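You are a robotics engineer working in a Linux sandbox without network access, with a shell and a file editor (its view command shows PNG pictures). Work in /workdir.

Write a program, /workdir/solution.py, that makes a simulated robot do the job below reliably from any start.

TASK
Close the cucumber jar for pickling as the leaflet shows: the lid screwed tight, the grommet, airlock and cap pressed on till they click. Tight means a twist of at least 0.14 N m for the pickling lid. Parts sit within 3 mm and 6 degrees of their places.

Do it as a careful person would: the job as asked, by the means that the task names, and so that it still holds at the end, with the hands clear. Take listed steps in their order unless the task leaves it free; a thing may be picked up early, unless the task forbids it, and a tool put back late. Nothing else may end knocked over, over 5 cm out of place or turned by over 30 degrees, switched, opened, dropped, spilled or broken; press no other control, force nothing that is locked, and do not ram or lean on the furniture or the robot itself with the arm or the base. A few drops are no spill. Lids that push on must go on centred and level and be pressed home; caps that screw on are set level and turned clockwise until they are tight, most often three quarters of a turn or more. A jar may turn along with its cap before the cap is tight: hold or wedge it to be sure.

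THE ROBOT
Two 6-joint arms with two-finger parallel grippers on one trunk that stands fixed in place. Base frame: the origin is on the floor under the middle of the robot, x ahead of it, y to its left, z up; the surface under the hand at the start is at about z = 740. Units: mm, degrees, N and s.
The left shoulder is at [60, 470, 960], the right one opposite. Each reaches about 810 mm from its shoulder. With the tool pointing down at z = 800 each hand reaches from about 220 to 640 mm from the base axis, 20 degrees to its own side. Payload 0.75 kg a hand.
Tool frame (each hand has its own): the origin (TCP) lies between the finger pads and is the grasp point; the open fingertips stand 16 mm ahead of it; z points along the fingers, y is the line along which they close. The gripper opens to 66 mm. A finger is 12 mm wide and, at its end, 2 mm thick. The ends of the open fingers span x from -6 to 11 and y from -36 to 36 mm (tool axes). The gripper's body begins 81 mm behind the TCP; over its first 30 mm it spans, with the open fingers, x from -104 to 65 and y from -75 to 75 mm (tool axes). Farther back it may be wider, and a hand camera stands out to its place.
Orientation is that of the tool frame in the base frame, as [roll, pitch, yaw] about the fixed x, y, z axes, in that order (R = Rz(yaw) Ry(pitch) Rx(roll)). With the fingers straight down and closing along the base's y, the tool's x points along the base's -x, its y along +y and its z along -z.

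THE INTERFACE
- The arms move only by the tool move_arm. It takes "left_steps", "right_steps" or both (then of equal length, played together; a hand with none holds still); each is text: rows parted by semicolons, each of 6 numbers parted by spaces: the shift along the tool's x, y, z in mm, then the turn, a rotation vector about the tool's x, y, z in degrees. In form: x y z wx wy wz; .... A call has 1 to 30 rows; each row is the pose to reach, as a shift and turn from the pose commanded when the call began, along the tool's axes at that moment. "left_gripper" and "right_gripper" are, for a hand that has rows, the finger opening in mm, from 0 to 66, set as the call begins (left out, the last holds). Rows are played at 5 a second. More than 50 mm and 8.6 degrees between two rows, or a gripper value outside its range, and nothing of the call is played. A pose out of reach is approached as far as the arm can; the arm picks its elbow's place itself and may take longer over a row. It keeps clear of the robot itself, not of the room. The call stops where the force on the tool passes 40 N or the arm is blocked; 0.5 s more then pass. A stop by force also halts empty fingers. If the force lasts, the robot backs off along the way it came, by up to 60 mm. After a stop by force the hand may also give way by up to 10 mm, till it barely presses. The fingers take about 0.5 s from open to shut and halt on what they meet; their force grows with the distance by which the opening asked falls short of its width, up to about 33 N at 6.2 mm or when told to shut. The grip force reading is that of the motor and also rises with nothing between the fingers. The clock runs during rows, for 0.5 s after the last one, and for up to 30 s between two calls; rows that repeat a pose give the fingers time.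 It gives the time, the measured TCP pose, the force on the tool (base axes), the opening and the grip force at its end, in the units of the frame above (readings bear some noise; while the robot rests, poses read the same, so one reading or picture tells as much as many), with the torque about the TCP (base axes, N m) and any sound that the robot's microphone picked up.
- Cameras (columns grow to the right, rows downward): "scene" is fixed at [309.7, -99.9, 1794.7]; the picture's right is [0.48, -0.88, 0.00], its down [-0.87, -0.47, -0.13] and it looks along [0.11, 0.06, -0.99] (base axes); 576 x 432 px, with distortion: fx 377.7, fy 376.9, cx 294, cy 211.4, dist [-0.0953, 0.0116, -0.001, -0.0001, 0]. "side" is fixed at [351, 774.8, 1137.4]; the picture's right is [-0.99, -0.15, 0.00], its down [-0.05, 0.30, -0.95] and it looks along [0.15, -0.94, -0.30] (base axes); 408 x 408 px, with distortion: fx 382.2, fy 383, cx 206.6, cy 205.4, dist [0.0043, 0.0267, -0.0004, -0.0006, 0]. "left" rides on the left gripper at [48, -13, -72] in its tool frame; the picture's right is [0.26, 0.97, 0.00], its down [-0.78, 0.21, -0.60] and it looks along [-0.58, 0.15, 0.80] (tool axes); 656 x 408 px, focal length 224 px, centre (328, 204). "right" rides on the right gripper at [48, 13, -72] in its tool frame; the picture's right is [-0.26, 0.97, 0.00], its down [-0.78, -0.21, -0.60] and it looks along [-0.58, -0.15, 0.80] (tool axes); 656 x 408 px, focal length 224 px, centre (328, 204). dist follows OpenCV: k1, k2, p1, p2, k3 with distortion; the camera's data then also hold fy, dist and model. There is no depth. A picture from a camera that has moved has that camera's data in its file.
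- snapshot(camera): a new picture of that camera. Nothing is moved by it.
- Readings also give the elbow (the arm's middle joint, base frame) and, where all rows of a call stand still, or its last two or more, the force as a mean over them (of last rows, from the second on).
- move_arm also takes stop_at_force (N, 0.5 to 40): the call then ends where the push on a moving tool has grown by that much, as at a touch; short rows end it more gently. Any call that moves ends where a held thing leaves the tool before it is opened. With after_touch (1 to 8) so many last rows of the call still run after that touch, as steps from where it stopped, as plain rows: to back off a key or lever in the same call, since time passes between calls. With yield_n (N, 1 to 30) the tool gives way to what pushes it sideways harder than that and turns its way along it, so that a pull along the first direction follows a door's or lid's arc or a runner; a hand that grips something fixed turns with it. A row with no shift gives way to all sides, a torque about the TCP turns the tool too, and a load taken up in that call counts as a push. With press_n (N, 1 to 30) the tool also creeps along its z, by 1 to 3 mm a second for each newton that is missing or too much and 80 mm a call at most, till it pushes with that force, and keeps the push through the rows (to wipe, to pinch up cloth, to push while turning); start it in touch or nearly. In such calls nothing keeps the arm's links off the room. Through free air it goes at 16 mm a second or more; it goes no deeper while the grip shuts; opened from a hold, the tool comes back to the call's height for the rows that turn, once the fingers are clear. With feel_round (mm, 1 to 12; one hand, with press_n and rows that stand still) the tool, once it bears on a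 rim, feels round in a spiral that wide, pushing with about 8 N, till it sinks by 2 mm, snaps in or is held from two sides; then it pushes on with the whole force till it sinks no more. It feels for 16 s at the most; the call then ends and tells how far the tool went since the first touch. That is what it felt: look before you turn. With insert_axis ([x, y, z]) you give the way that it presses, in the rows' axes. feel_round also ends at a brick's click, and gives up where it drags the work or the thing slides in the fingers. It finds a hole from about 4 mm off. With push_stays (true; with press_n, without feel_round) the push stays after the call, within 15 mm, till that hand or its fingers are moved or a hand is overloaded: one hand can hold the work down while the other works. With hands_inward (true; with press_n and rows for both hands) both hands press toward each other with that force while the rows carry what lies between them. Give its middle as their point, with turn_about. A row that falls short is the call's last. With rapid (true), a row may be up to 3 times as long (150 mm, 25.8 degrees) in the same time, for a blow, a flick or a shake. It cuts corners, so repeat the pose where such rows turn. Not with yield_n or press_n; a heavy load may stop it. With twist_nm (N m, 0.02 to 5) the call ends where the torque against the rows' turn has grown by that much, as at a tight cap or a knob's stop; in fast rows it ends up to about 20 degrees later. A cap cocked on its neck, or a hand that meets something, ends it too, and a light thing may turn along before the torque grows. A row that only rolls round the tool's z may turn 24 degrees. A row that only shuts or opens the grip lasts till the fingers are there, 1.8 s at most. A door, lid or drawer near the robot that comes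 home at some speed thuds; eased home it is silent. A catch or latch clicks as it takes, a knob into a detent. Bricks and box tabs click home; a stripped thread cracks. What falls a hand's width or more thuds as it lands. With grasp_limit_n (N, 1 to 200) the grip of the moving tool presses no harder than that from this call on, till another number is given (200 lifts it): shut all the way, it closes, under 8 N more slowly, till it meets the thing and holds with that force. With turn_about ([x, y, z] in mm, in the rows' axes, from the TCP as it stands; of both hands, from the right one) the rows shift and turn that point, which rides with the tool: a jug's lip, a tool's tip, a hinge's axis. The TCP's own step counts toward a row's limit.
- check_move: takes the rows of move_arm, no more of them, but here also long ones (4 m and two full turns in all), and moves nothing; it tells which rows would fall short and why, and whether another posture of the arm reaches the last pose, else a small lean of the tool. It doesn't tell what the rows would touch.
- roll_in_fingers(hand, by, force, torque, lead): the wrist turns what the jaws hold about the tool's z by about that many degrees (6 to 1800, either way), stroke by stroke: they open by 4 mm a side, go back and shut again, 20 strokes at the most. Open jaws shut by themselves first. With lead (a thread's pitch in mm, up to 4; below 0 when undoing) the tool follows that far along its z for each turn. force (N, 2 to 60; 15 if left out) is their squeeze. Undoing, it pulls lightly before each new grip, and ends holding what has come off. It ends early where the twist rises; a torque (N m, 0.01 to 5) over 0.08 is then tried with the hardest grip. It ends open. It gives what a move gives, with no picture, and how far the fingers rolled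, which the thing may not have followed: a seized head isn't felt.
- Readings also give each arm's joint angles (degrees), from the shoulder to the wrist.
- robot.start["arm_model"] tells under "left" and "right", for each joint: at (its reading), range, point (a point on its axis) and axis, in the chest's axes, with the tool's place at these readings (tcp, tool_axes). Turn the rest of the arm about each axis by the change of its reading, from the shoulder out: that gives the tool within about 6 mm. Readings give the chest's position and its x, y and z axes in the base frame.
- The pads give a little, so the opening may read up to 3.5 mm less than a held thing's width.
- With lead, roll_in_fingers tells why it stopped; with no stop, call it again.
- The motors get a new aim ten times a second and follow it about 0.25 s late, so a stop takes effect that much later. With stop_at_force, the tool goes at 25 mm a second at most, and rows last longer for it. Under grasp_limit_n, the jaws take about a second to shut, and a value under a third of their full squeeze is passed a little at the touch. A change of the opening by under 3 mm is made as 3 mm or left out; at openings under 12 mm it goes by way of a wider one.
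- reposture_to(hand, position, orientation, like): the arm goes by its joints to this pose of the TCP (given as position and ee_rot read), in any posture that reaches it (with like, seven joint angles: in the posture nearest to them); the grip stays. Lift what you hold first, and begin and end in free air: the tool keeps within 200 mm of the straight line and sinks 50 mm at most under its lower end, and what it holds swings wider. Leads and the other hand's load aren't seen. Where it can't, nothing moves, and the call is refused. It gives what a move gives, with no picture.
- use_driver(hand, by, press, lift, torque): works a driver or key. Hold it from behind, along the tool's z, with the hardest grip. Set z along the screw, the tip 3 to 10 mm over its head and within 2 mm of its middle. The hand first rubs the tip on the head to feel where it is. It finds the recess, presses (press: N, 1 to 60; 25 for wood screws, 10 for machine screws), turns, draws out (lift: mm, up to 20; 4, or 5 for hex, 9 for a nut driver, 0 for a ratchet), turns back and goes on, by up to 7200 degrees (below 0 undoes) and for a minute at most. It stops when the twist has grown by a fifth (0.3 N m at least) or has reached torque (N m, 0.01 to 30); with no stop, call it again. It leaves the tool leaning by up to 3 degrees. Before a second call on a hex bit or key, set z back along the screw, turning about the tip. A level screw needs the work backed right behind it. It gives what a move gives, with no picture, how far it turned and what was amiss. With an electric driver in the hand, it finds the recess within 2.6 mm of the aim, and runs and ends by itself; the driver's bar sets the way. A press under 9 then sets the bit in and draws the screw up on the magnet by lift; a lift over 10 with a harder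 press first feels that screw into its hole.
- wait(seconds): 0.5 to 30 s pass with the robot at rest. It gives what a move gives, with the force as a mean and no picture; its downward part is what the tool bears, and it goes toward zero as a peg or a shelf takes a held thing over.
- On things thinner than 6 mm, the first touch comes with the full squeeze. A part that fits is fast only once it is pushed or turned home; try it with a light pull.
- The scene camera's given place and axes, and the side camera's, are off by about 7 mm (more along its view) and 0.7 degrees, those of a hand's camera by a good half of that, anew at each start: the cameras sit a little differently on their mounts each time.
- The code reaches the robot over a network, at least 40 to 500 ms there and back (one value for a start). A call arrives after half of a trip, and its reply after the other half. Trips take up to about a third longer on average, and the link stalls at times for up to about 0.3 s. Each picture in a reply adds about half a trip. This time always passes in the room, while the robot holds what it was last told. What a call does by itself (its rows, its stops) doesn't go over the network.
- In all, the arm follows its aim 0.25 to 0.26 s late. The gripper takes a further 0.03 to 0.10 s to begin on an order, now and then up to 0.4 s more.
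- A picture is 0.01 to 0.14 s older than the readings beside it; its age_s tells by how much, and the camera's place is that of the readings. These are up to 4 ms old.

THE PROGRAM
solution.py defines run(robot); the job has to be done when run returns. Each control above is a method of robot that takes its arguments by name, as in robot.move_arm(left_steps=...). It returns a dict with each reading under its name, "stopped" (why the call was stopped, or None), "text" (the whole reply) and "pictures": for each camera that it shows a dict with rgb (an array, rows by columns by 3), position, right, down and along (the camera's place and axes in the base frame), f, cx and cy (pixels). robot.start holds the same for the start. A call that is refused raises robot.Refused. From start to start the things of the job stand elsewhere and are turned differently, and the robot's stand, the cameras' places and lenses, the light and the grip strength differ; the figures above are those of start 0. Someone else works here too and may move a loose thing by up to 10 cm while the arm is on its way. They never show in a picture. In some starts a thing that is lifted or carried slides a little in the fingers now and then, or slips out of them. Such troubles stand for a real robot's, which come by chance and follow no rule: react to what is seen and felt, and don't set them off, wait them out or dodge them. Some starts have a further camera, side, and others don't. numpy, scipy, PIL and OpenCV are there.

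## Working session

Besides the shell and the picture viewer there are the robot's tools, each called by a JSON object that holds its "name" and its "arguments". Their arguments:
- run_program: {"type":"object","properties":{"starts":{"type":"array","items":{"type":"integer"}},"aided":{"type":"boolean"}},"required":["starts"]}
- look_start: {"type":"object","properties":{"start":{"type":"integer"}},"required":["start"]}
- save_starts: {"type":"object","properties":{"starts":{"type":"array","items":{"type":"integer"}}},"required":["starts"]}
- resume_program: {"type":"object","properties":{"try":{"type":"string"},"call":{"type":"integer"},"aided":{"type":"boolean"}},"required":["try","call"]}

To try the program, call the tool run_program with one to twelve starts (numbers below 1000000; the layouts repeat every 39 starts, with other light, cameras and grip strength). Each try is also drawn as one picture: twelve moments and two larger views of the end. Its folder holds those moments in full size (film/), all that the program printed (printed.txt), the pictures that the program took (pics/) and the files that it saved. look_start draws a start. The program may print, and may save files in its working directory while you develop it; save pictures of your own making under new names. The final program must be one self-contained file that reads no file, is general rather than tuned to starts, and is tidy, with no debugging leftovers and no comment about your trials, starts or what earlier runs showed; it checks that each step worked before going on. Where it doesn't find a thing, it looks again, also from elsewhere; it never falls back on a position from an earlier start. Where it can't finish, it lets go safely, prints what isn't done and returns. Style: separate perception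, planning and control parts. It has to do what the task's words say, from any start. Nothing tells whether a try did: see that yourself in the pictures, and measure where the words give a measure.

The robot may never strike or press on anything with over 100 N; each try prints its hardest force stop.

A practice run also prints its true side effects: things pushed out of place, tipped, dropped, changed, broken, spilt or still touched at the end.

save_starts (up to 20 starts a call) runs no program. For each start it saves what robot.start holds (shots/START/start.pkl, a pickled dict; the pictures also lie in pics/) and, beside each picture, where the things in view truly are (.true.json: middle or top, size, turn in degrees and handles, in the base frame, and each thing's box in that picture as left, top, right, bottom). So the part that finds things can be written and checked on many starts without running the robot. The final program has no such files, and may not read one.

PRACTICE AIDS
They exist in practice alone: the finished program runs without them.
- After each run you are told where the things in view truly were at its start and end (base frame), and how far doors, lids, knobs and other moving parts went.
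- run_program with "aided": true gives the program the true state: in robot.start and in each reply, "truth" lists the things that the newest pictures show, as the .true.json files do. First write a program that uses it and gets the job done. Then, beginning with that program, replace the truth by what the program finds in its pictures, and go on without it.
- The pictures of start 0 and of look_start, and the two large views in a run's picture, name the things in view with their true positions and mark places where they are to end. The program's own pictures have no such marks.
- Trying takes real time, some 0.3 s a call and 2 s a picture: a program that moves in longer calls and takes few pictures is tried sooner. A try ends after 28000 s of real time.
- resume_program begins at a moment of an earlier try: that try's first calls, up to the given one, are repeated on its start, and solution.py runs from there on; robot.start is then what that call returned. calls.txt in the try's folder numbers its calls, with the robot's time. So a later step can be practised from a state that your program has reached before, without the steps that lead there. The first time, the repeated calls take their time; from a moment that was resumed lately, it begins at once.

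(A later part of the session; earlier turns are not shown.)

```bash
cd /workdir; for d in $(ls -d runs/* | tail -1); do echo $d; sed 's/  */ /g' $d/log.txt; done
```

```text
runs/010_start0
hold
 c [0. 0. 0. 0.] q [-0. 0.06 -0.03 0.07] p [-0.1 0. -0.3]
 c [0. 0. 0. 0.] q [-0.01 0.05 0.03 0.03] p [-0.2 -0.1 -0.5]
 c [0. 0. 0. 0.] q [-0.03 0.01 0.12 -0.03] p [-0.4 -0.2 -0.7]
z
 c [ 0. 0.02 0.07 -0.09] q [-0. 0.06 -0.05 0.09] p [-0.1 0. -0.2]
 c [ 0. 0.03 0.15 -0.18] q [ 0. 0.01 0.06 -0.07] p [ 0. 0. -0.4]
 c [ 0. 0.05 0.22 -0.27] q [-0. 0.09 -0.03 0.05] p [ 0. 0. -0.5]
 c [ 0. 0.06 0.29 -0.35] q [-0.01 0.12 -0.02 0.01] p [ 0.1 -0.1 -0.8]
 c [ 0. 0.08 0.37 -0.44] q [-0.01 0.08 0.17 -0.35] p [ 0.5 -0.1 -1.5]
 c [ 0. 0.09 0.44 -0.53] q [-0.01 0.14 0.12 -0.26] p [ 0.4 -0.1 -1.7]
 c [ 0. 0.11 0.51 -0.62] q [-0.03 0.11 0.28 -0.49] p [ 0.5 -0.2 -2.3]
 c [ 0. 0.13 0.58 -0.71] q [-0.03 0.17 0.25 -0.42] p [ 0.4 -0.2 -2.6]
 c [ 0. 0.14 0.65 -0.8 ] q [-0.04 0.26 0.2 -0.46] p [ 0.8 -0.3 -3.1]
 c [ 0. 0.16 0.73 -0.88] q [-0.04 0.25 0.27 -0.52] p [ 0.7 -0.3 -3.4]
q5
 c [0. 0. 0. 0.08] q [ 0.04 0. 0.29 -0.19] p [-0.6 0.3 -1.5]
 c [0. 0. 0. 0.16] q [ 0.03 0.04 0.27 -0.11] p [-0.8 0.2 -1.7]
 c [0. 0. 0. 0.24] q [ 0.01 -0.01 0.66 -0.35] p [-1.7 0.1 -3.3]
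 c [0. 0. 0. 0.32] q [ 0.01 -0.03 0.72 -0.4 ] p [-1.8 0.1 -3.5]
 c [0. 0. 0. 0.4] q [ 0.01 -0.04 0.77 -0.42] p [-1.9 0.1 -3.6]
 c [0. 0. 0. 0.48] q [ 0. -0.03 1.04 -0.51] p [-2.8 0. -5.1]
 c [0. 0. 0. 0.56] q [ 0. -0.04 1.09 -0.56] p [-2.9 0. -5.3]
 c [0. 0. 0. 0.64] q [ 0.02 -0.03 1.04 0.49] p [-6.3 0.5 -5. ]
 c [0. 0. 0. 0.56] q [ 0.03 -0.05 1.1 -0.05] p [-4.7 0.2 -5.2]
 c [0. 0. 0. 0.48] q [ 0.03 -0.03 1.07 -0.04] p [-4.6 0.2 -5.2]
 c [0. 0. 0. 0.4] q [ 0.01 -0.01 1.04 -0.03] p [-4.5 0.1 -5.2]
 c [0. 0. 0. 0.32] q [ 0. -0.03 1.01 -0.28] p [-3.5 0.7 -4.9]
 c [0. 0. 0. 0.24] q [-0.01 -0.03 1.01 -0.28] p [-3.5 0.6 -4.9]
 c [0. 0. 0. 0.16] q [-0.01 -0.01 0.98 -0.27] p [-3.4 0.6 -4.9]
q1
 c [0.08 0. 0. 0. ] q [-0. 0.02 -0.03 0.01] p [0.1 0. 0. ]
 c [0.16 0. 0. 0. ] q [-0. 0.02 -0.03 0.01] p [0.1 0. 0. ]
 c [0.24 0. 0. 0. ] q [ 0. 0. -0. 0.] p [0. 0. 0.]
 c [0.32 0. 0. 0. ] q [ 0. 0.05 -0.07 0.12] p [-0.1 0. 0. ]
 c [0.4 0. 0. 0. ] q [ 0.08 0.05 -0.08 0.13] p [-0.1 0.6 0. ]
 c [0.48 0. 0. 0. ] q [ 0.09 0.16 -0.19 0.13] p [ 0.4 0.7 -0.3]
 c [0.56 0. 0. 0. ] q [ 0.21 0.1 -0.11 0.11] p [ 0.1 1.6 -0.2]
 c [0.64 0. 0. 0. ] q [ 0.21 0.11 -0.12 -0.19] p [ 1.2 2. -0.3]
 c [0.72 0. 0. 0. ] q [ 0.22 0.12 -0.1 -0.21] p [ 1.2 2.1 -0.4]
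 c [0.8 0. 0. 0. ] q [ 0.36 0.11 -0.12 -0.19] p [ 1.2 3.2 -0.3]
q2
 c [ 0. -0.15 0. 0. ] q [ 0.03 -0.03 0.05 0.08] p [-0.5 0.2 0. ]
 c [ 0. -0.3 0. 0. ] q [ 0.13 -0.02 0.06 -0.13] p [ 0.2 0.3 -0.1]
 c [ 0. -0.45 0. 0. ] q [ 0.19 -0.03 0.04 -0.11] p [0.2 0.8 0. ]
 c [ 0. -0.6 0. 0. ] q [ 0.17 -0.01 0. 0.11] p [-0.4 0.6 0.1]
 c [ 0. -0.75 0. 0. ] q [ 0.21 0. -0.06 0.35] p [-1. 0.9 0.3]
 c [ 0. -0.9 0. 0. ] q [ 0.22 -0.02 -0.07 0.29] p [-0.7 1. 0.5]
 c [ 0. -1.05 0. 0. ] q [ 0.22 -0.04 -0.07 0.31] p [-0.8 1. 0.7]
 c [ 0. -1.2 0. 0. ] q [ 0.18 -0.39 -0.03 0.02] p [0. 1.4 3.2]
 c [ 0. -1.35 0. 0. ] q [ 0.19 -0.45 0.05 0.01] p [-0.3 1.5 3.3]
 c [ 0. -1.5 0. 0. ] q [ 0.17 -0.46 -0.02 0.38] p [-1.3 1.3 3.7]
 c [ 0. -1.65 0. 0. ] q [ 0.22 -0.84 -0.04 -0.02] p [0.1 1. 6.8]
 c [ 0. -1.8 0. 0. ] q [ 0.22 -0.86 -0.03 -0.01] p [0. 1. 6.9]
hold
 c [0. 0. 0. 0.] q [ 0.01 -0.08 0.05 -0.07] p [0. 0.1 0.4]
 c [0. 0. 0. 0.] q [ 0.04 -0.13 0.08 -0.05] p [-0.2 0.3 0.6]
 c [0. 0. 0. 0.] q [ 0.04 -0.14 0.02 0.02] p [-0.2 0.3 1. ]
```

```bash
cd /workdir; ls dev dev/src runs; cat dev/src/10_geometry.py
```

```text
runs/008_start0: s0-4 finger openings 66,50,34,18,0; s5-9 side views lid,weight,grommet,press,airlock; s10-19 gripper; s20-22 jar; s23 airlock. Stiffness Nm/rad ~ q1 86,q2 265,q3 120-150,q5 100 (dev/stiff.py). Plain Cartesian push gives 40-100% lateral force. Wrist singular near tilt 45 at table height (use |q4|<=90 branch).
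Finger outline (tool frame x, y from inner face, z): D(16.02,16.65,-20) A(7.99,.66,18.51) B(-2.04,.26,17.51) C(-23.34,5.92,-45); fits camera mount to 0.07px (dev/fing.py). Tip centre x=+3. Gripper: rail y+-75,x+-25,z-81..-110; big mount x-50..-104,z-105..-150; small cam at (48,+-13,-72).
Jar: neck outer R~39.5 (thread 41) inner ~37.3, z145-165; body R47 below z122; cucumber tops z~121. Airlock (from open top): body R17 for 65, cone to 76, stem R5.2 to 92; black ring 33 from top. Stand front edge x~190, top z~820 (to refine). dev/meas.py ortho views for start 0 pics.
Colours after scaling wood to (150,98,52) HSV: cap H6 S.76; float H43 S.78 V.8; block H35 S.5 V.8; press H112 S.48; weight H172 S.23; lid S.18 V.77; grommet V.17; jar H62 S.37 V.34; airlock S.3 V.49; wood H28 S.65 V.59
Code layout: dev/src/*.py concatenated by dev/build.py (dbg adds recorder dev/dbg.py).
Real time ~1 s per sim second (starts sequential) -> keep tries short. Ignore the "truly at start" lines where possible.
dev:
act.py
ba.py
base0.py
col.py
exp_servo.py
fing.py
kin.py
kin2.py
meas.py
mont.py
pnp.py
src
stiff.py
summ.py
vis0.py

dev/src:
10_geometry.py

runs:
003_start0
004_start0
005_start0
006_start0
006_start10
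006_start37
007_start0
008_start0
009_start0
009_start11
010_start0
"""Closes the cucumber jar for pickling: press, weight, lid, grommet, airlock, float, cap.

The file has five parts: geometry, perception, planning, control and the job itself.
Lengths are in mm, angles in degrees, forces in N and torques in N m.
"""
from dataclasses import dataclass, field, replace

import cv2
import numpy as np
from scipy.optimize import least_squares
from scipy.spatial.transform import Rotation

# =============================================================================================
# Geometry: rotations, the arms and the parts
# =============================================================================================

UP = np.array([0.0, 0.0, 1.0])
SIDES = {"left": -1, "right": 1}
JOINT_MIN = np.array([-175.0, -104.0, 2.0, -175.0, -105.0, -175.0])
JOINT_MAX = np.array([175.0, 70.0, 178.0, 175.0, 126.0, 175.0])
UPPER_ARM = np.array([60.0, 0.0, 300.0])
FOREARM = 300.0
WRIST_TO_TCP = 199.7


class Trouble(Exception):
    """A step did not work out; the message says what was seen or felt."""


def unit(v):
    return v / np.maximum(np.linalg.norm(v, axis=-1, keepdims=True), 1e-9)


def turn(rotvec):
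    return Rotation.from_rotvec(rotvec, degrees=True).as_matrix()


def rotvec_of(matrix):
    return Rotation.from_matrix(matrix).as_rotvec(degrees=True)


def about(axis, angle):
    """Rotation matrices about the x (0), y (1) or z (2) axis, for one angle or many."""
    a = np.radians(angle)
    i, j = (axis + 1) % 3, (axis + 2) % 3
    m = np.zeros(np.shape(a) + (3, 3))
    m[..., axis, axis] = 1.0
    m[..., i, i] = m[..., j, j] = np.cos(a)
    m[..., j, i] = np.sin(a)
    m[..., i, j] = -np.sin(a)
    return m


def frame_along(axis):
    """A rotation whose z is the given axis."""
    z = unit(np.asarray(axis, float))
    x = unit(np.cross([0.0, 1.0, 0.0] if abs(z[1]) < 0.9 else [1.0, 0.0, 0.0], z))
    return np.column_stack([x, np.cross(z, x), z])


def angle_between(a, b):
    return np.degrees(np.arccos(np.clip(np.sum(unit(a) * unit(b), axis=-1), -1, 1)))


def bearing(v):
    return np.degrees(np.arctan2(v[..., 1], v[..., 0]))


def hand_axes(heading, tilt):
    """Tool axes with a level closing line, the fingers leaning by tilt toward the heading."""
    return about(2, heading) @ about(1, 180.0 - np.asarray(tilt, float))


def shoulder(side):
    return np.array([60.0, -470.0 * SIDES[side], 960.0])


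def arm_chain(side, q):
    """Elbow, wrist, TCP and tool axes at the joint angles q (one set or many)."""
    s = SIDES[side]
    axes = about(2, s * q[..., 0]) @ about(1, q[..., 1])
    elbow = shoulder(side) + axes @ UPPER_ARM
    axes = axes @ about(1, q[..., 2])
    wrist = elbow + FOREARM * axes[..., 2]
    axes = axes @ about(2, s * q[..., 3]) @ about(1, q[..., 4]) @ about(2, s * q[..., 5])
    return elbow, wrist, wrist + WRIST_TO_TCP * axes[..., 2], axes


def arm_joints(side, tcp, axes):
    """Joint angles, elbow up and wrist bent forward, for tool poses; NaN where out of reach."""
    s = SIDES[side]
    wrist = tcp - WRIST_TO_TCP * axes[..., 2] - shoulder(side)
    upper = np.linalg.norm(UPPER_ARM)
    crank = np.degrees(np.arctan2(UPPER_ARM[0], UPPER_ARM[2]))
    cosine = (np.sum(wrist**2, axis=-1) - upper**2 - FOREARM**2) / (2 * upper * FOREARM)
    bend = np.arccos(np.where(np.abs(cosine) <= 1, cosine, np.nan))
    lean = np.arctan2(np.hypot(wrist[..., 0], wrist[..., 1]), wrist[..., 2])
    lean = lean - np.arctan2(FOREARM * np.sin(bend), upper + FOREARM * np.cos(bend))
    waist, lift, elbow = bearing(wrist), np.degrees(lean) - crank, np.degrees(bend) + crank
    m = np.swapaxes(about(2, waist) @ about(1, lift + elbow), -1, -2) @ axes
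    roll = np.degrees(np.arctan2(m[..., 1, 2], m[..., 0, 2]))
    pitch = np.degrees(np.arccos(np.clip(m[..., 2, 2], -1, 1)))
    spin = np.degrees(np.arctan2(m[..., 2, 1], -m[..., 2, 0]))
    return np.stack([s * waist, lift, elbow, s * roll, pitch, s * spin], axis=-1)


def arm_jacobian(side, q, point=(0.0, 0.0, 0.0)):
    """Shift (mm) of a point of the tool and turn (degrees) of the tool, per degree of each joint."""
    _, _, tcp, axes = arm_chain(side, q + np.vstack([np.zeros(6), 1e-3 * np.eye(6)]))
    places = tcp + axes @ np.asarray(point, float)
    return 1e3 * np.hstack([places[1:] - places[0], rotvec_of(axes[1:] @ axes[0].T)]).T
```

```bash
cd /workdir; cat dev/base0.py; cat dev/vis0.py; cat solution.py | tail -60
```

```text
import numpy as np, pickle, time, os
from scipy.spatial.transform import Rotation as Rot
np.set_printoptions(precision=2, suppress=True, linewidth=160)
def rpy(a): return Rot.from_euler('xyz', a, degrees=True).as_matrix()
def rv(v): return Rot.from_rotvec(v, degrees=True).as_matrix()
def lg(R): return Rot.from_matrix(R).as_rotvec(degrees=True)
def Rz(a): return rv([0,0,a])
def Ry(a): return rv([0,a,0])
def Rx(a): return rv([a,0,0])
SG={'left':-1,'right':1}
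def sh(side): return np.array([60,-470*SG[side],960.])
LO=np.array([-175,-104,2,-175,-105,-175]);HI=np.array([175,70,178,175,126,175])
def fk(side,q):
    s=SG[side]
    A=Rz(s*q[0])@Ry(q[1]); p=sh(side)+A@[60,0,300]
    A=A@Ry(q[2]); p=p+A@[0,0,300]
    A=A@Rz(s*q[3])@Ry(q[4])@Rz(s*q[5])
    return p+A@[0,0,199.7],A
def wrap(a): return (a+180)%360-180
def ik(side,p,R,flip=False):
    s=SG[side]; w=p-R[:,2]*199.7-sh(side)
    a=np.degrees(np.arctan2(w[1],w[0])); r=np.hypot(*w[:2]); d=np.linalg.norm(w); l1=np.hypot(60,300); l2=300
    c=(d*d-l1*l1-l2*l2)/(2*l1*l2)
    if abs(c)>1: return None
    e=np.arccos(c); b=np.degrees(np.arctan2(r,w[2])-np.arctan2(l2*np.sin(e),l1+l2*np.cos(e))); o=np.degrees(np.arctan2(60,300))
    q2=b-o; q3=np.degrees(e)+o
    M=(Rz(a)@Ry(q2+q3)).T@R
    q5=np.degrees(np.arccos(np.clip(M[2,2],-1,1))); q4=np.degrees(np.arctan2(M[1,2],M[0,2])); q6=np.degrees(np.arctan2(M[2,1],-M[2,0]))
    if abs(q4)>100: q4,q5,q6=wrap(q4+180),-q5,wrap(q6+180)
    return np.array([s*a,q2,q3,s*q4,q5,s*q6])
def radial(side,p,tilt=0,roll=0):
    w=np.array(p)-sh(side); a=np.degrees(np.arctan2(w[1],w[0]))
    return Rz(a)@Ry(180-tilt)@Rz(roll)
LOG=[]
class Arm:
    def __init__(s, robot, side):
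        s.r=robot; s.side=side; s.last=robot.start
        s.p,s.R=s.meas()
    def meas(s):
        return np.array(s.last[s.side+'_position']), rpy(s.last[s.side+'_ee_rot'])
    def play(s,poses,grip=None,quiet=False,**kw):
        for i in range(0,len(poses),30):
            ch=poses[i:i+30]
            rows=[np.r_[s.R.T@(p-s.p),lg(s.R.T@R)] for p,R in ch]
            a={s.side+'_steps':';'.join(' '.join('%.3f'%x for x in r) for r in rows)}
            if grip is not None: a[s.side+'_gripper']=grip
            s.last=s.r.move_arm(**a,**kw); s.p,s.R=ch[-1]
        if not quiet: s.show()
        return s.last
    def show(s,tag=''):
        mp,mR=s.meas(); l=s.last
        ex={k:v for k,v in l.items() if not k.startswith(('left','right','chest','truth','pictures','text','time_s')) and v is not None}
        print(tag,s.side[0],'t',l['time_s'],'to',s.p,'err',mp-s.p,lg(mR@s.R.T),'F',l[s.side+'_ft_force'],l[s.side+'_torque'],'g',l[s.side+'_grip_width'],l[s.side+'_grip_force'],ex or '')
    def go(s,p,R=None,grip=None,step=30,hold=1,**kw):
        p=np.array(p,float); R=s.R if R is None else R
        d=p-s.p; w=lg(s.R.T@R)
        n=max(1,int(np.ceil(max(np.linalg.norm(d)/step,np.linalg.norm(w)/8))))
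        return s.play([(s.p+d*t,s.R@rv(w*t)) for t in [min(1,(i+1)/n) for i in range(n+hold)]],grip,**kw)
    def jgo(s,p,R,grip=None,hold=1,**kw):
        q0=ik(s.side,s.p,s.R); q1=ik(s.side,np.array(p,float),R)
        assert q1 is not None and (q1>=LO).all() and (q1<=HI).all(),(p,q1)
        n=1
        while True:
            P=[fk(s.side,q0+(q1-q0)*i/n) for i in range(n+1)]
            if all(np.linalg.norm(a[0]-b[0])<40 and np.linalg.norm(lg(a[1].T@b[1]))<8 for a,b in zip(P,P[1:])): break
            n+=1
        P=P[1:]+[P[-1]]*hold
        for i in range(0,len(P),20): s.play(P[i:i+20],grip,quiet=True,**kw)
        s.show()
    def snap(s,tag='',cam=None):
        cam=cam or s.side
        r=s.r.snapshot(camera=cam); pic=r['pictures'][cam]
        LOG.append(dict(tag=tag,cam=cam,pic=pic,truth=r.get('truth'),read={k:v for k,v in s.last.items() if k not in('pictures','truth','text')}))
        pickle.dump(LOG[-1],open('s%03d.pkl'%(len(LOG)-1),'wb'))
        return r
def truth(r): return {t['name']:t for t in r['truth']}
import sys; sys.path.insert(0,'dev')
from base0 import *
import cv2, glob
from scipy.optimize import least_squares
class View:
    def __init__(s,pic):
        s.rgb=pic['rgb']; s.img=cv2.GaussianBlur(s.rgb.astype(np.float32),(0,0),.6)
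        u,_,v=np.linalg.svd(np.c_[pic['right'],pic['down'],pic['along']]); s.R=u@v; s.p=np.array(pic['position'],float)
        s.f=np.array([pic['f'],pic.get('fy',pic['f'])]); s.c=np.array([pic['cx'],pic['cy']])-.5
    def cam(s,Y): return Y[...,:2]/np.maximum(Y[...,2:],1)*s.f+s.c
    def project(s,X): return s.cam((X-s.p)@s.R)
    def at(s,uv,img=None):
        uv=uv.astype(np.float32); m=uv.reshape(uv.shape[0],-1,2)
        o=cv2.remap(s.img if img is None else img,m,None,cv2.INTER_LINEAR,borderMode=cv2.BORDER_REPLICATE)
        return o.reshape(uv.shape[:-1]+o.shape[2:])
def outline(prof,eye,step):
    """prof closed CCW polygon (r,z). returns vertex idx, frac, angle, tangent, contour flag"""
    P=np.array(prof,float); D=np.roll(P,-1,0)-P; L=np.hypot(*D.T); N=np.c_[D[:,1],-D[:,0]]/L[:,None]
    er,ea=np.hypot(*eye[:2]),np.arctan2(eye[1],eye[0]); out=[]
    for i,(r,z) in enumerate(P):
        if r>0:
            a=np.linspace(0,2*np.pi,int(np.clip(2*np.pi*r/step,16,120)),endpoint=False)
            fa,fb=[n[0]*(er*np.cos(a)-r)+n[1]*(eye[2]-z)>0 for n in (N[i-1],N[i])]
            convex=D[i-1,0]*D[i,1]-D[i-1,1]*D[i,0]>0
            k=fa|fb if convex else fa&fb
            if min(L[i],L[i-1])<2.2 and not (abs(N[i][1])>.99 or abs(N[i-1][1])>.99): k&=fa^fb
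            b=a[k]+ea; out.append(np.c_[0*b+i,0*b,b,-np.sin(b),np.cos(b),0*b,(fa^fb)[k]])
        if N[i,0]>.3:
            c=(N[i,0]*r-N[i,1]*(eye[2]-z))/(N[i,0]*er)
            if abs(c)<1:
                m=int(L[i]/step); t=(np.arange(m)+.5)/max(m,1)
                for b in (ea+np.arccos(c),ea-np.arccos(c)):
                    out.append(np.c_[0*t+i,t,0*t+b,np.tile(np.array([D[i,0]*np.cos(b),D[i,0]*np.sin(b),D[i,1]])/L[i],(m,1)),0*t+1])
    S=np.vstack(out); X=place(prof,S)
    ras=np.zeros((int(P[:,1].max()*4)+9,int(P[:,0].max()*4)+9),np.uint8); cv2.fillPoly(ras,[np.round(P*4+[0,4]).astype(np.int32)],1); ras=cv2.erode(ras,np.ones((3,3)))
    d=eye-X; d/=np.linalg.norm(d,axis=1)[:,None]
    Y=X[:,None]+d[:,None]*np.arange(1,np.hypot(P[:,1].max(),2*P[:,0].max()),1.2)[None,:,None]
    hid=ras[np.clip(np.round(Y[...,2]*4+4).astype(int),0,ras.shape[0]-1),np.clip(np.round(np.hypot(Y[...,0],Y[...,1])*4).astype(int),0,ras.shape[1]-1)].any(1)
    return S[~hid]
def place(prof,S):
    P=np.array(prof,float); i=S[:,0].astype(int); rz=P[i]+(P[(i+1)%len(P)]-P[i])*S[:,1:2]
    return np.c_[rz[:,0]*np.cos(S[:,2]),rz[:,0]*np.sin(S[:,2]),rz[:,1]]
def edges(v,X,T,w):
    uv=v.project(X); t=v.project(X+T*.5)-uv; t/=np.linalg.norm(t,axis=1)[:,None]+1e-9; n=t[:,::-1]*[1,-1]
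    k=np.arange(-w-1,w+1.01,.5)
    pr=sum(v.at(uv[:,None]+n[:,None]*k[None,:,None]+t[:,None]*o) for o in(-1,0,1))/3
    g=np.linalg.norm(pr[:,2:]-pr[:,:-2],axis=2); k=k[1:-1]
    peak=(g[:,1:-1]>=g[:,2:])&(g[:,1:-1]>=g[:,:-2])
    j=np.argmax(peak*g[:,1:-1]*np.exp(-.5*(k[1:-1]/w)**2),1)+1; r=np.arange(len(j))
    a,b,c=g[r,j-1],g[r,j],g[r,j+1]; off=k[j]+.25*(a-c)/np.minimum(a-2*b+c,-1e-6)
    h,wd=v.img.shape[:2]
    ok=peak.any(1)&(uv>w+2).all(1)&(uv<np.array([wd,h])-w-3).all(1)&(b>3)
    return uv+n*np.clip(off,-w,w)[:,None],n,ok*np.minimum(b/15,1)
DIM=dict(lid=[46.,45.,18.,20.,36.,8.3],weight=[32.5,15.,15.,34.,8.],press=[36.,4.,6.5,35.,4.,39.],grommet=[8.5,8.,13.,17.,5.],float=[11.5,42.],cap=[20.,11.,19.,12.])
def prof(n,d):
    if n=='lid': return [(d[5],0),(d[0],0),(d[1],d[2]),(d[3],d[2]),(d[3],d[4]),(d[5],d[4])]
    if n=='weight': return [(d[4],0),(d[0],0),(d[0],d[1]),(d[2],d[1]),(d[2],d[3]),(d[4],d[3])]
    if n=='press': return [(0,0),(d[0],0),(d[0],d[1]),(d[2],d[1]),(d[2],d[3]),(d[4],d[5]),(0,d[5])]
    if n=='grommet': return [(d[4],0),(d[0],0),(d[0],d[1]),(d[2],d[1]),(d[2],d[3]),(d[4],d[3])]
    if n=='float': return [(0,0),(d[0],0),(d[0],d[1]),(0,d[1])]
    if n=='cap': return [(0,0),(d[0],0),(d[0],d[1]),(d[2],d[3]),(0,d[3])]
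def masks(v):
    h,s,val=cv2.split(cv2.cvtColor(v.img/255,cv2.COLOR_RGB2HSV))
    return dict(cap=((h<10)|(h>340))&(s>.5)&(val>.25),float=(h>41)&(h<62)&(s>.68)&(val>.3),press=(h>105)&(h<150)&(s>.4)&(val>.15),weight=(h>175)&(h<220)&(s>.2)&(val>.3),lid=(s<.15)&(val>.45),grommet=val<.17)
def fingers(files,side):
    S=[pickle.load(open(f,'rb')) for f in files]
    m=np.percentile([s['pic']['rgb'].max(2) for s in S if s['cam']==side],60,axis=0)<72
    m=cv2.morphologyEx(m.astype(np.uint8),cv2.MORPH_OPEN,np.ones((3,3)))
    n,lab=cv2.connectedComponents(m); m=np.isin(lab,[l for l in set(lab[-1]) if l])
    return cv2.dilate(m.astype(np.uint8),np.ones((7,7))).astype(np.float32)
def things(s): return {t['name'].split()[-1]:np.r_[t['centre'][:2],740.] for t in s['truth'] if t['name'].split()[-1] in DIM}
def coarse(v,T,fm):
    M=masks(v); C=[]
    for n,c in T.items():
        P=np.array(prof(n,DIM[n])); c=c+[0,0,P[:,1].max()*(.5 if n in('float','cap','grommet') else .15 if n=='press' else .3)]; Y=(c-v.p)@v.R
        if Y[2]<30: continue
        k,lab,st,cen=cv2.connectedComponentsWithStats((M[n]&(fm<.5)).astype(np.uint8))
        A=np.pi*(P[:,0].max()*v.f[0]/Y[2])**2
        for i in range(1,k):
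            if .3*A<st[i,4]<4*A:
                d=np.r_[(cen[i]-v.c)/v.f,1]; d/=np.linalg.norm(d)
                if d@Y/np.linalg.norm(Y)>np.cos(.2): C.append((d,(c-v.p)/np.linalg.norm(c-v.p)))
    if not C: return 0
    A,B=np.array(C).transpose(1,0,2)
    r=least_squares(lambda x:np.r_[((A@(rv(x)@v.R).T-B)*57).ravel(),x/12],np.zeros(3),loss='soft_l1',f_scale=.5)
    r=least_squares(lambda x:np.r_[((A@(rv(x)@v.R).T-B)*57).ravel(),x/22],r.x,loss='cauchy',f_scale=1)
    v.R=rv(r.x)@v.R; return len(C)
def measure(v,T,fm,w):
    O=[]
    for n,c in T.items():
        Y=(c-v.p)@v.R
        if Y[2]<40: continue
        S=outline(prof(n,DIM[n]),v.p-c,Y[2]/v.f[0]*2.5); X=place(prof(n,DIM[n]),S)+c
        m,nn,wt=edges(v,X,S[:,3:6],w); wt*=v.at(v.project(X),fm)<.5; wt*=np.where(S[:,6],1,.5 if w<3 else .1)
        k=wt>0
        if k.sum()>8: O.append((n,c,S[k],m[k],nn[k],wt[k]))
    return O
def fit(v,T,fm,ws=(8,6,4,3,2,2)):
    for w in ws:
        O=measure(v,T,fm,w)
        if not O: return O,0
        X=np.vstack([place(prof(o[0],DIM[o[0]]),o[2])+o[1] for o in O]); m,nn,wt=[np.concatenate([o[k] for o in O]) for k in(3,4,5)]
        r=least_squares(lambda x:np.r_[((v.cam((X-v.p-x[:3])@(rv(x[3:])@v.R))-m)*nn).sum(1)*wt,x[:3]/20,x[3:]/5],np.zeros(6),loss='cauchy',f_scale=w/5)
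        v.p=v.p+r.x[:3]; v.R=rv(r.x[3:])@v.R
    return O,np.median(abs(r.fun[:-6]/wt))
def draw(v,O,sc=2):
    im=cv2.resize(v.rgb[:,:,::-1],None,fx=sc,fy=sc,interpolation=cv2.INTER_CUBIC)
    for o in O:
        for u in v.project(place(prof(o[0],DIM[o[0]]),o[2])+o[1]): cv2.circle(im,tuple(np.round((u+.5)*sc-.5).astype(int).tolist()),1,(255,0,255),-1)
    return im
if __name__=='__main__':
    for d in sys.argv[1:]:
        files=sorted(glob.glob(d+'/s*.pkl')); FM={k:fingers(files,k) for k in SG}; out=[]
        for f in files:
            s=pickle.load(open(f,'rb')); v=View(s['pic']); T=things(s); side=s['cam']; p0,R0=v.p,v.R
            if not coarse(v,T,FM[side]): continue
            O,e=fit(v,T,FM[side])
            if not O: continue
            cv2.imwrite(f[:-4]+'_fit.jpg',draw(v,O))
            out.append(dict(side=side,tag=s['tag'],q=np.delete(s['read'][side+'_joint angles'],2),tp=np.array(s['read'][side+'_position']),tR=rpy(s['read'][side+'_ee_rot']),p0=p0,R0=R0,p=v.p,R=v.R,n=len(O),e=e,f=f))
        pickle.dump(out,open(d+'/poses.pk','wb'))


def arm_joints(side, tcp, axes):
    """Joint angles, elbow up and wrist bent forward, for tool poses; NaN where out of reach."""
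    s = SIDES[side]
    wrist = tcp - WRIST_TO_TCP * axes[..., 2] - shoulder(side)
    upper = np.linalg.norm(UPPER_ARM)
    crank = np.degrees(np.arctan2(UPPER_ARM[0], UPPER_ARM[2]))
    cosine = (np.sum(wrist**2, axis=-1) - upper**2 - FOREARM**2) / (2 * upper * FOREARM)
    bend = np.arccos(np.where(np.abs(cosine) <= 1, cosine, np.nan))
    lean = np.arctan2(np.hypot(wrist[..., 0], wrist[..., 1]), wrist[..., 2])
    lean = lean - np.arctan2(FOREARM * np.sin(bend), upper + FOREARM * np.cos(bend))
    waist, lift, elbow = bearing(wrist), np.degrees(lean) - crank, np.degrees(bend) + crank
    m = np.swapaxes(about(2, waist) @ about(1, lift + elbow), -1, -2) @ axes
    roll = np.degrees(np.arctan2(m[..., 1, 2], m[..., 0, 2]))
    pitch = np.degrees(np.arccos(np.clip(m[..., 2, 2], -1, 1)))
    spin = np.degrees(np.arctan2(m[..., 2, 1], -m[..., 2, 0]))
    return np.stack([s * waist, lift, elbow, s * roll, pitch, s * spin], axis=-1)


def arm_jacobian(side, q, point=(0.0, 0.0, 0.0)):
    """Shift (mm) of a point of the tool and turn (degrees) of the tool, per degree of each joint."""
    _, _, tcp, axes = arm_chain(side, q + np.vstack([np.zeros(6), 1e-3 * np.eye(6)]))
    places = tcp + axes @ np.asarray(point, float)
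    return 1e3 * np.hstack([places[1:] - places[0], rotvec_of(axes[1:] @ axes[0].T)]).T

import pickle,sys
np.set_printoptions(precision=2, suppress=True, linewidth=160)
class A:
    def __init__(s,robot,side):
        s.r=robot;s.side=side;s.take(robot.start); s.cp,s.cR=s.p,s.R; s.cmd=s.q.copy()
        s.lead=np.array([[-.2,-.9,-.4,-.2,-.2,-.2],[.2,.2,.5,.2,.2,.2]]); s.D=[]
    def take(s,l):
        s.l=l; s.p=np.array(l[s.side+'_position']); s.R=Rotation.from_euler('xyz',l[s.side+'_ee_rot'],degrees=True).as_matrix(); s.q=arm_joints(s.side,s.p,s.R)
    def send(s,Q,**kw):
        _,_,P,R=arm_chain(s.side,np.array(Q)); rows=np.hstack([(P-s.cp)@s.cR,rotvec_of(s.cR.T@R)]); q0=s.q
        s.take(s.r.move_arm(**{s.side+'_steps':';'.join(' '.join('%.3f'%x for x in r) for r in rows)},**kw)); s.cp,s.cR,s.cmd=P[-1],R[-1],np.array(Q[-1])
        s.D.append((q0,s.cmd,s.q,s.l[s.side+'_joint angles'],s.l[s.side+'_ft_force'],s.l[s.side+'_torque']))
    def go(s,q):
        n=int(abs(q-s.cmd).sum()/7)+1; Q=list(np.linspace(s.cmd,q,n+1)[1:])+[q]
        for i in range(0,len(Q),20): s.send(Q[i:i+20])
    def nudge(s,dq,tol=.03):
        d=(dq>0).astype(int); act=abs(dq)>tol; j=np.arange(6)
        cmd=np.where(act,s.q+dq+s.lead[d,j],s.cmd); s.send([(s.cmd+cmd)/2,cmd,cmd])
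        s.lead[d[act],j[act]]=(s.cmd-s.q)[act]

def run(robot):
    sys.stdout=open('log.txt','w',buffering=1)
    side='right'; a=A(robot,side); a.cR=hand_axes(0,0); a.cp=a.cp+[0,0,8]; a.cmd=arm_joints(side,a.cp,a.cR)
    p=shoulder(side)+[450,0,20]; R=hand_axes(0,0); a.go(arm_joints(side,p+[0,0,30],R)); a.go(arm_joints(side,p,R))
    def seq(tag,cmds,rows=2):
        print(tag); q0=a.q.copy(); c0=a.cmd.copy(); p0=a.p.copy()
        for c in cmds:
            a.send([c]*rows); print('  c',(a.cmd-c0)[[0,1,2,4]],'q',(a.q-q0)[[0,1,2,4]],'p',a.p-p0)
    seq('hold',[a.cmd]*3)
    seq('z',[arm_joints(side,p-[0,0,.5*k],R) for k in range(1,11)])
    seq('q5',[a.cmd+np.eye(6)[4]*.08*k for k in [1,2,3,4,5,6,7,8,7,6,5,4,3,2]])
    seq('q1',[a.cmd+np.eye(6)[0]*.08*k for k in range(1,11)])
    seq('q2',[a.cmd+np.eye(6)[1]*.15*k for k in [-1,-2,-3,-4,-5,-6,-7,-8,-9,-10,-11,-12]])
    seq('hold',[a.cmd]*3,10)
```

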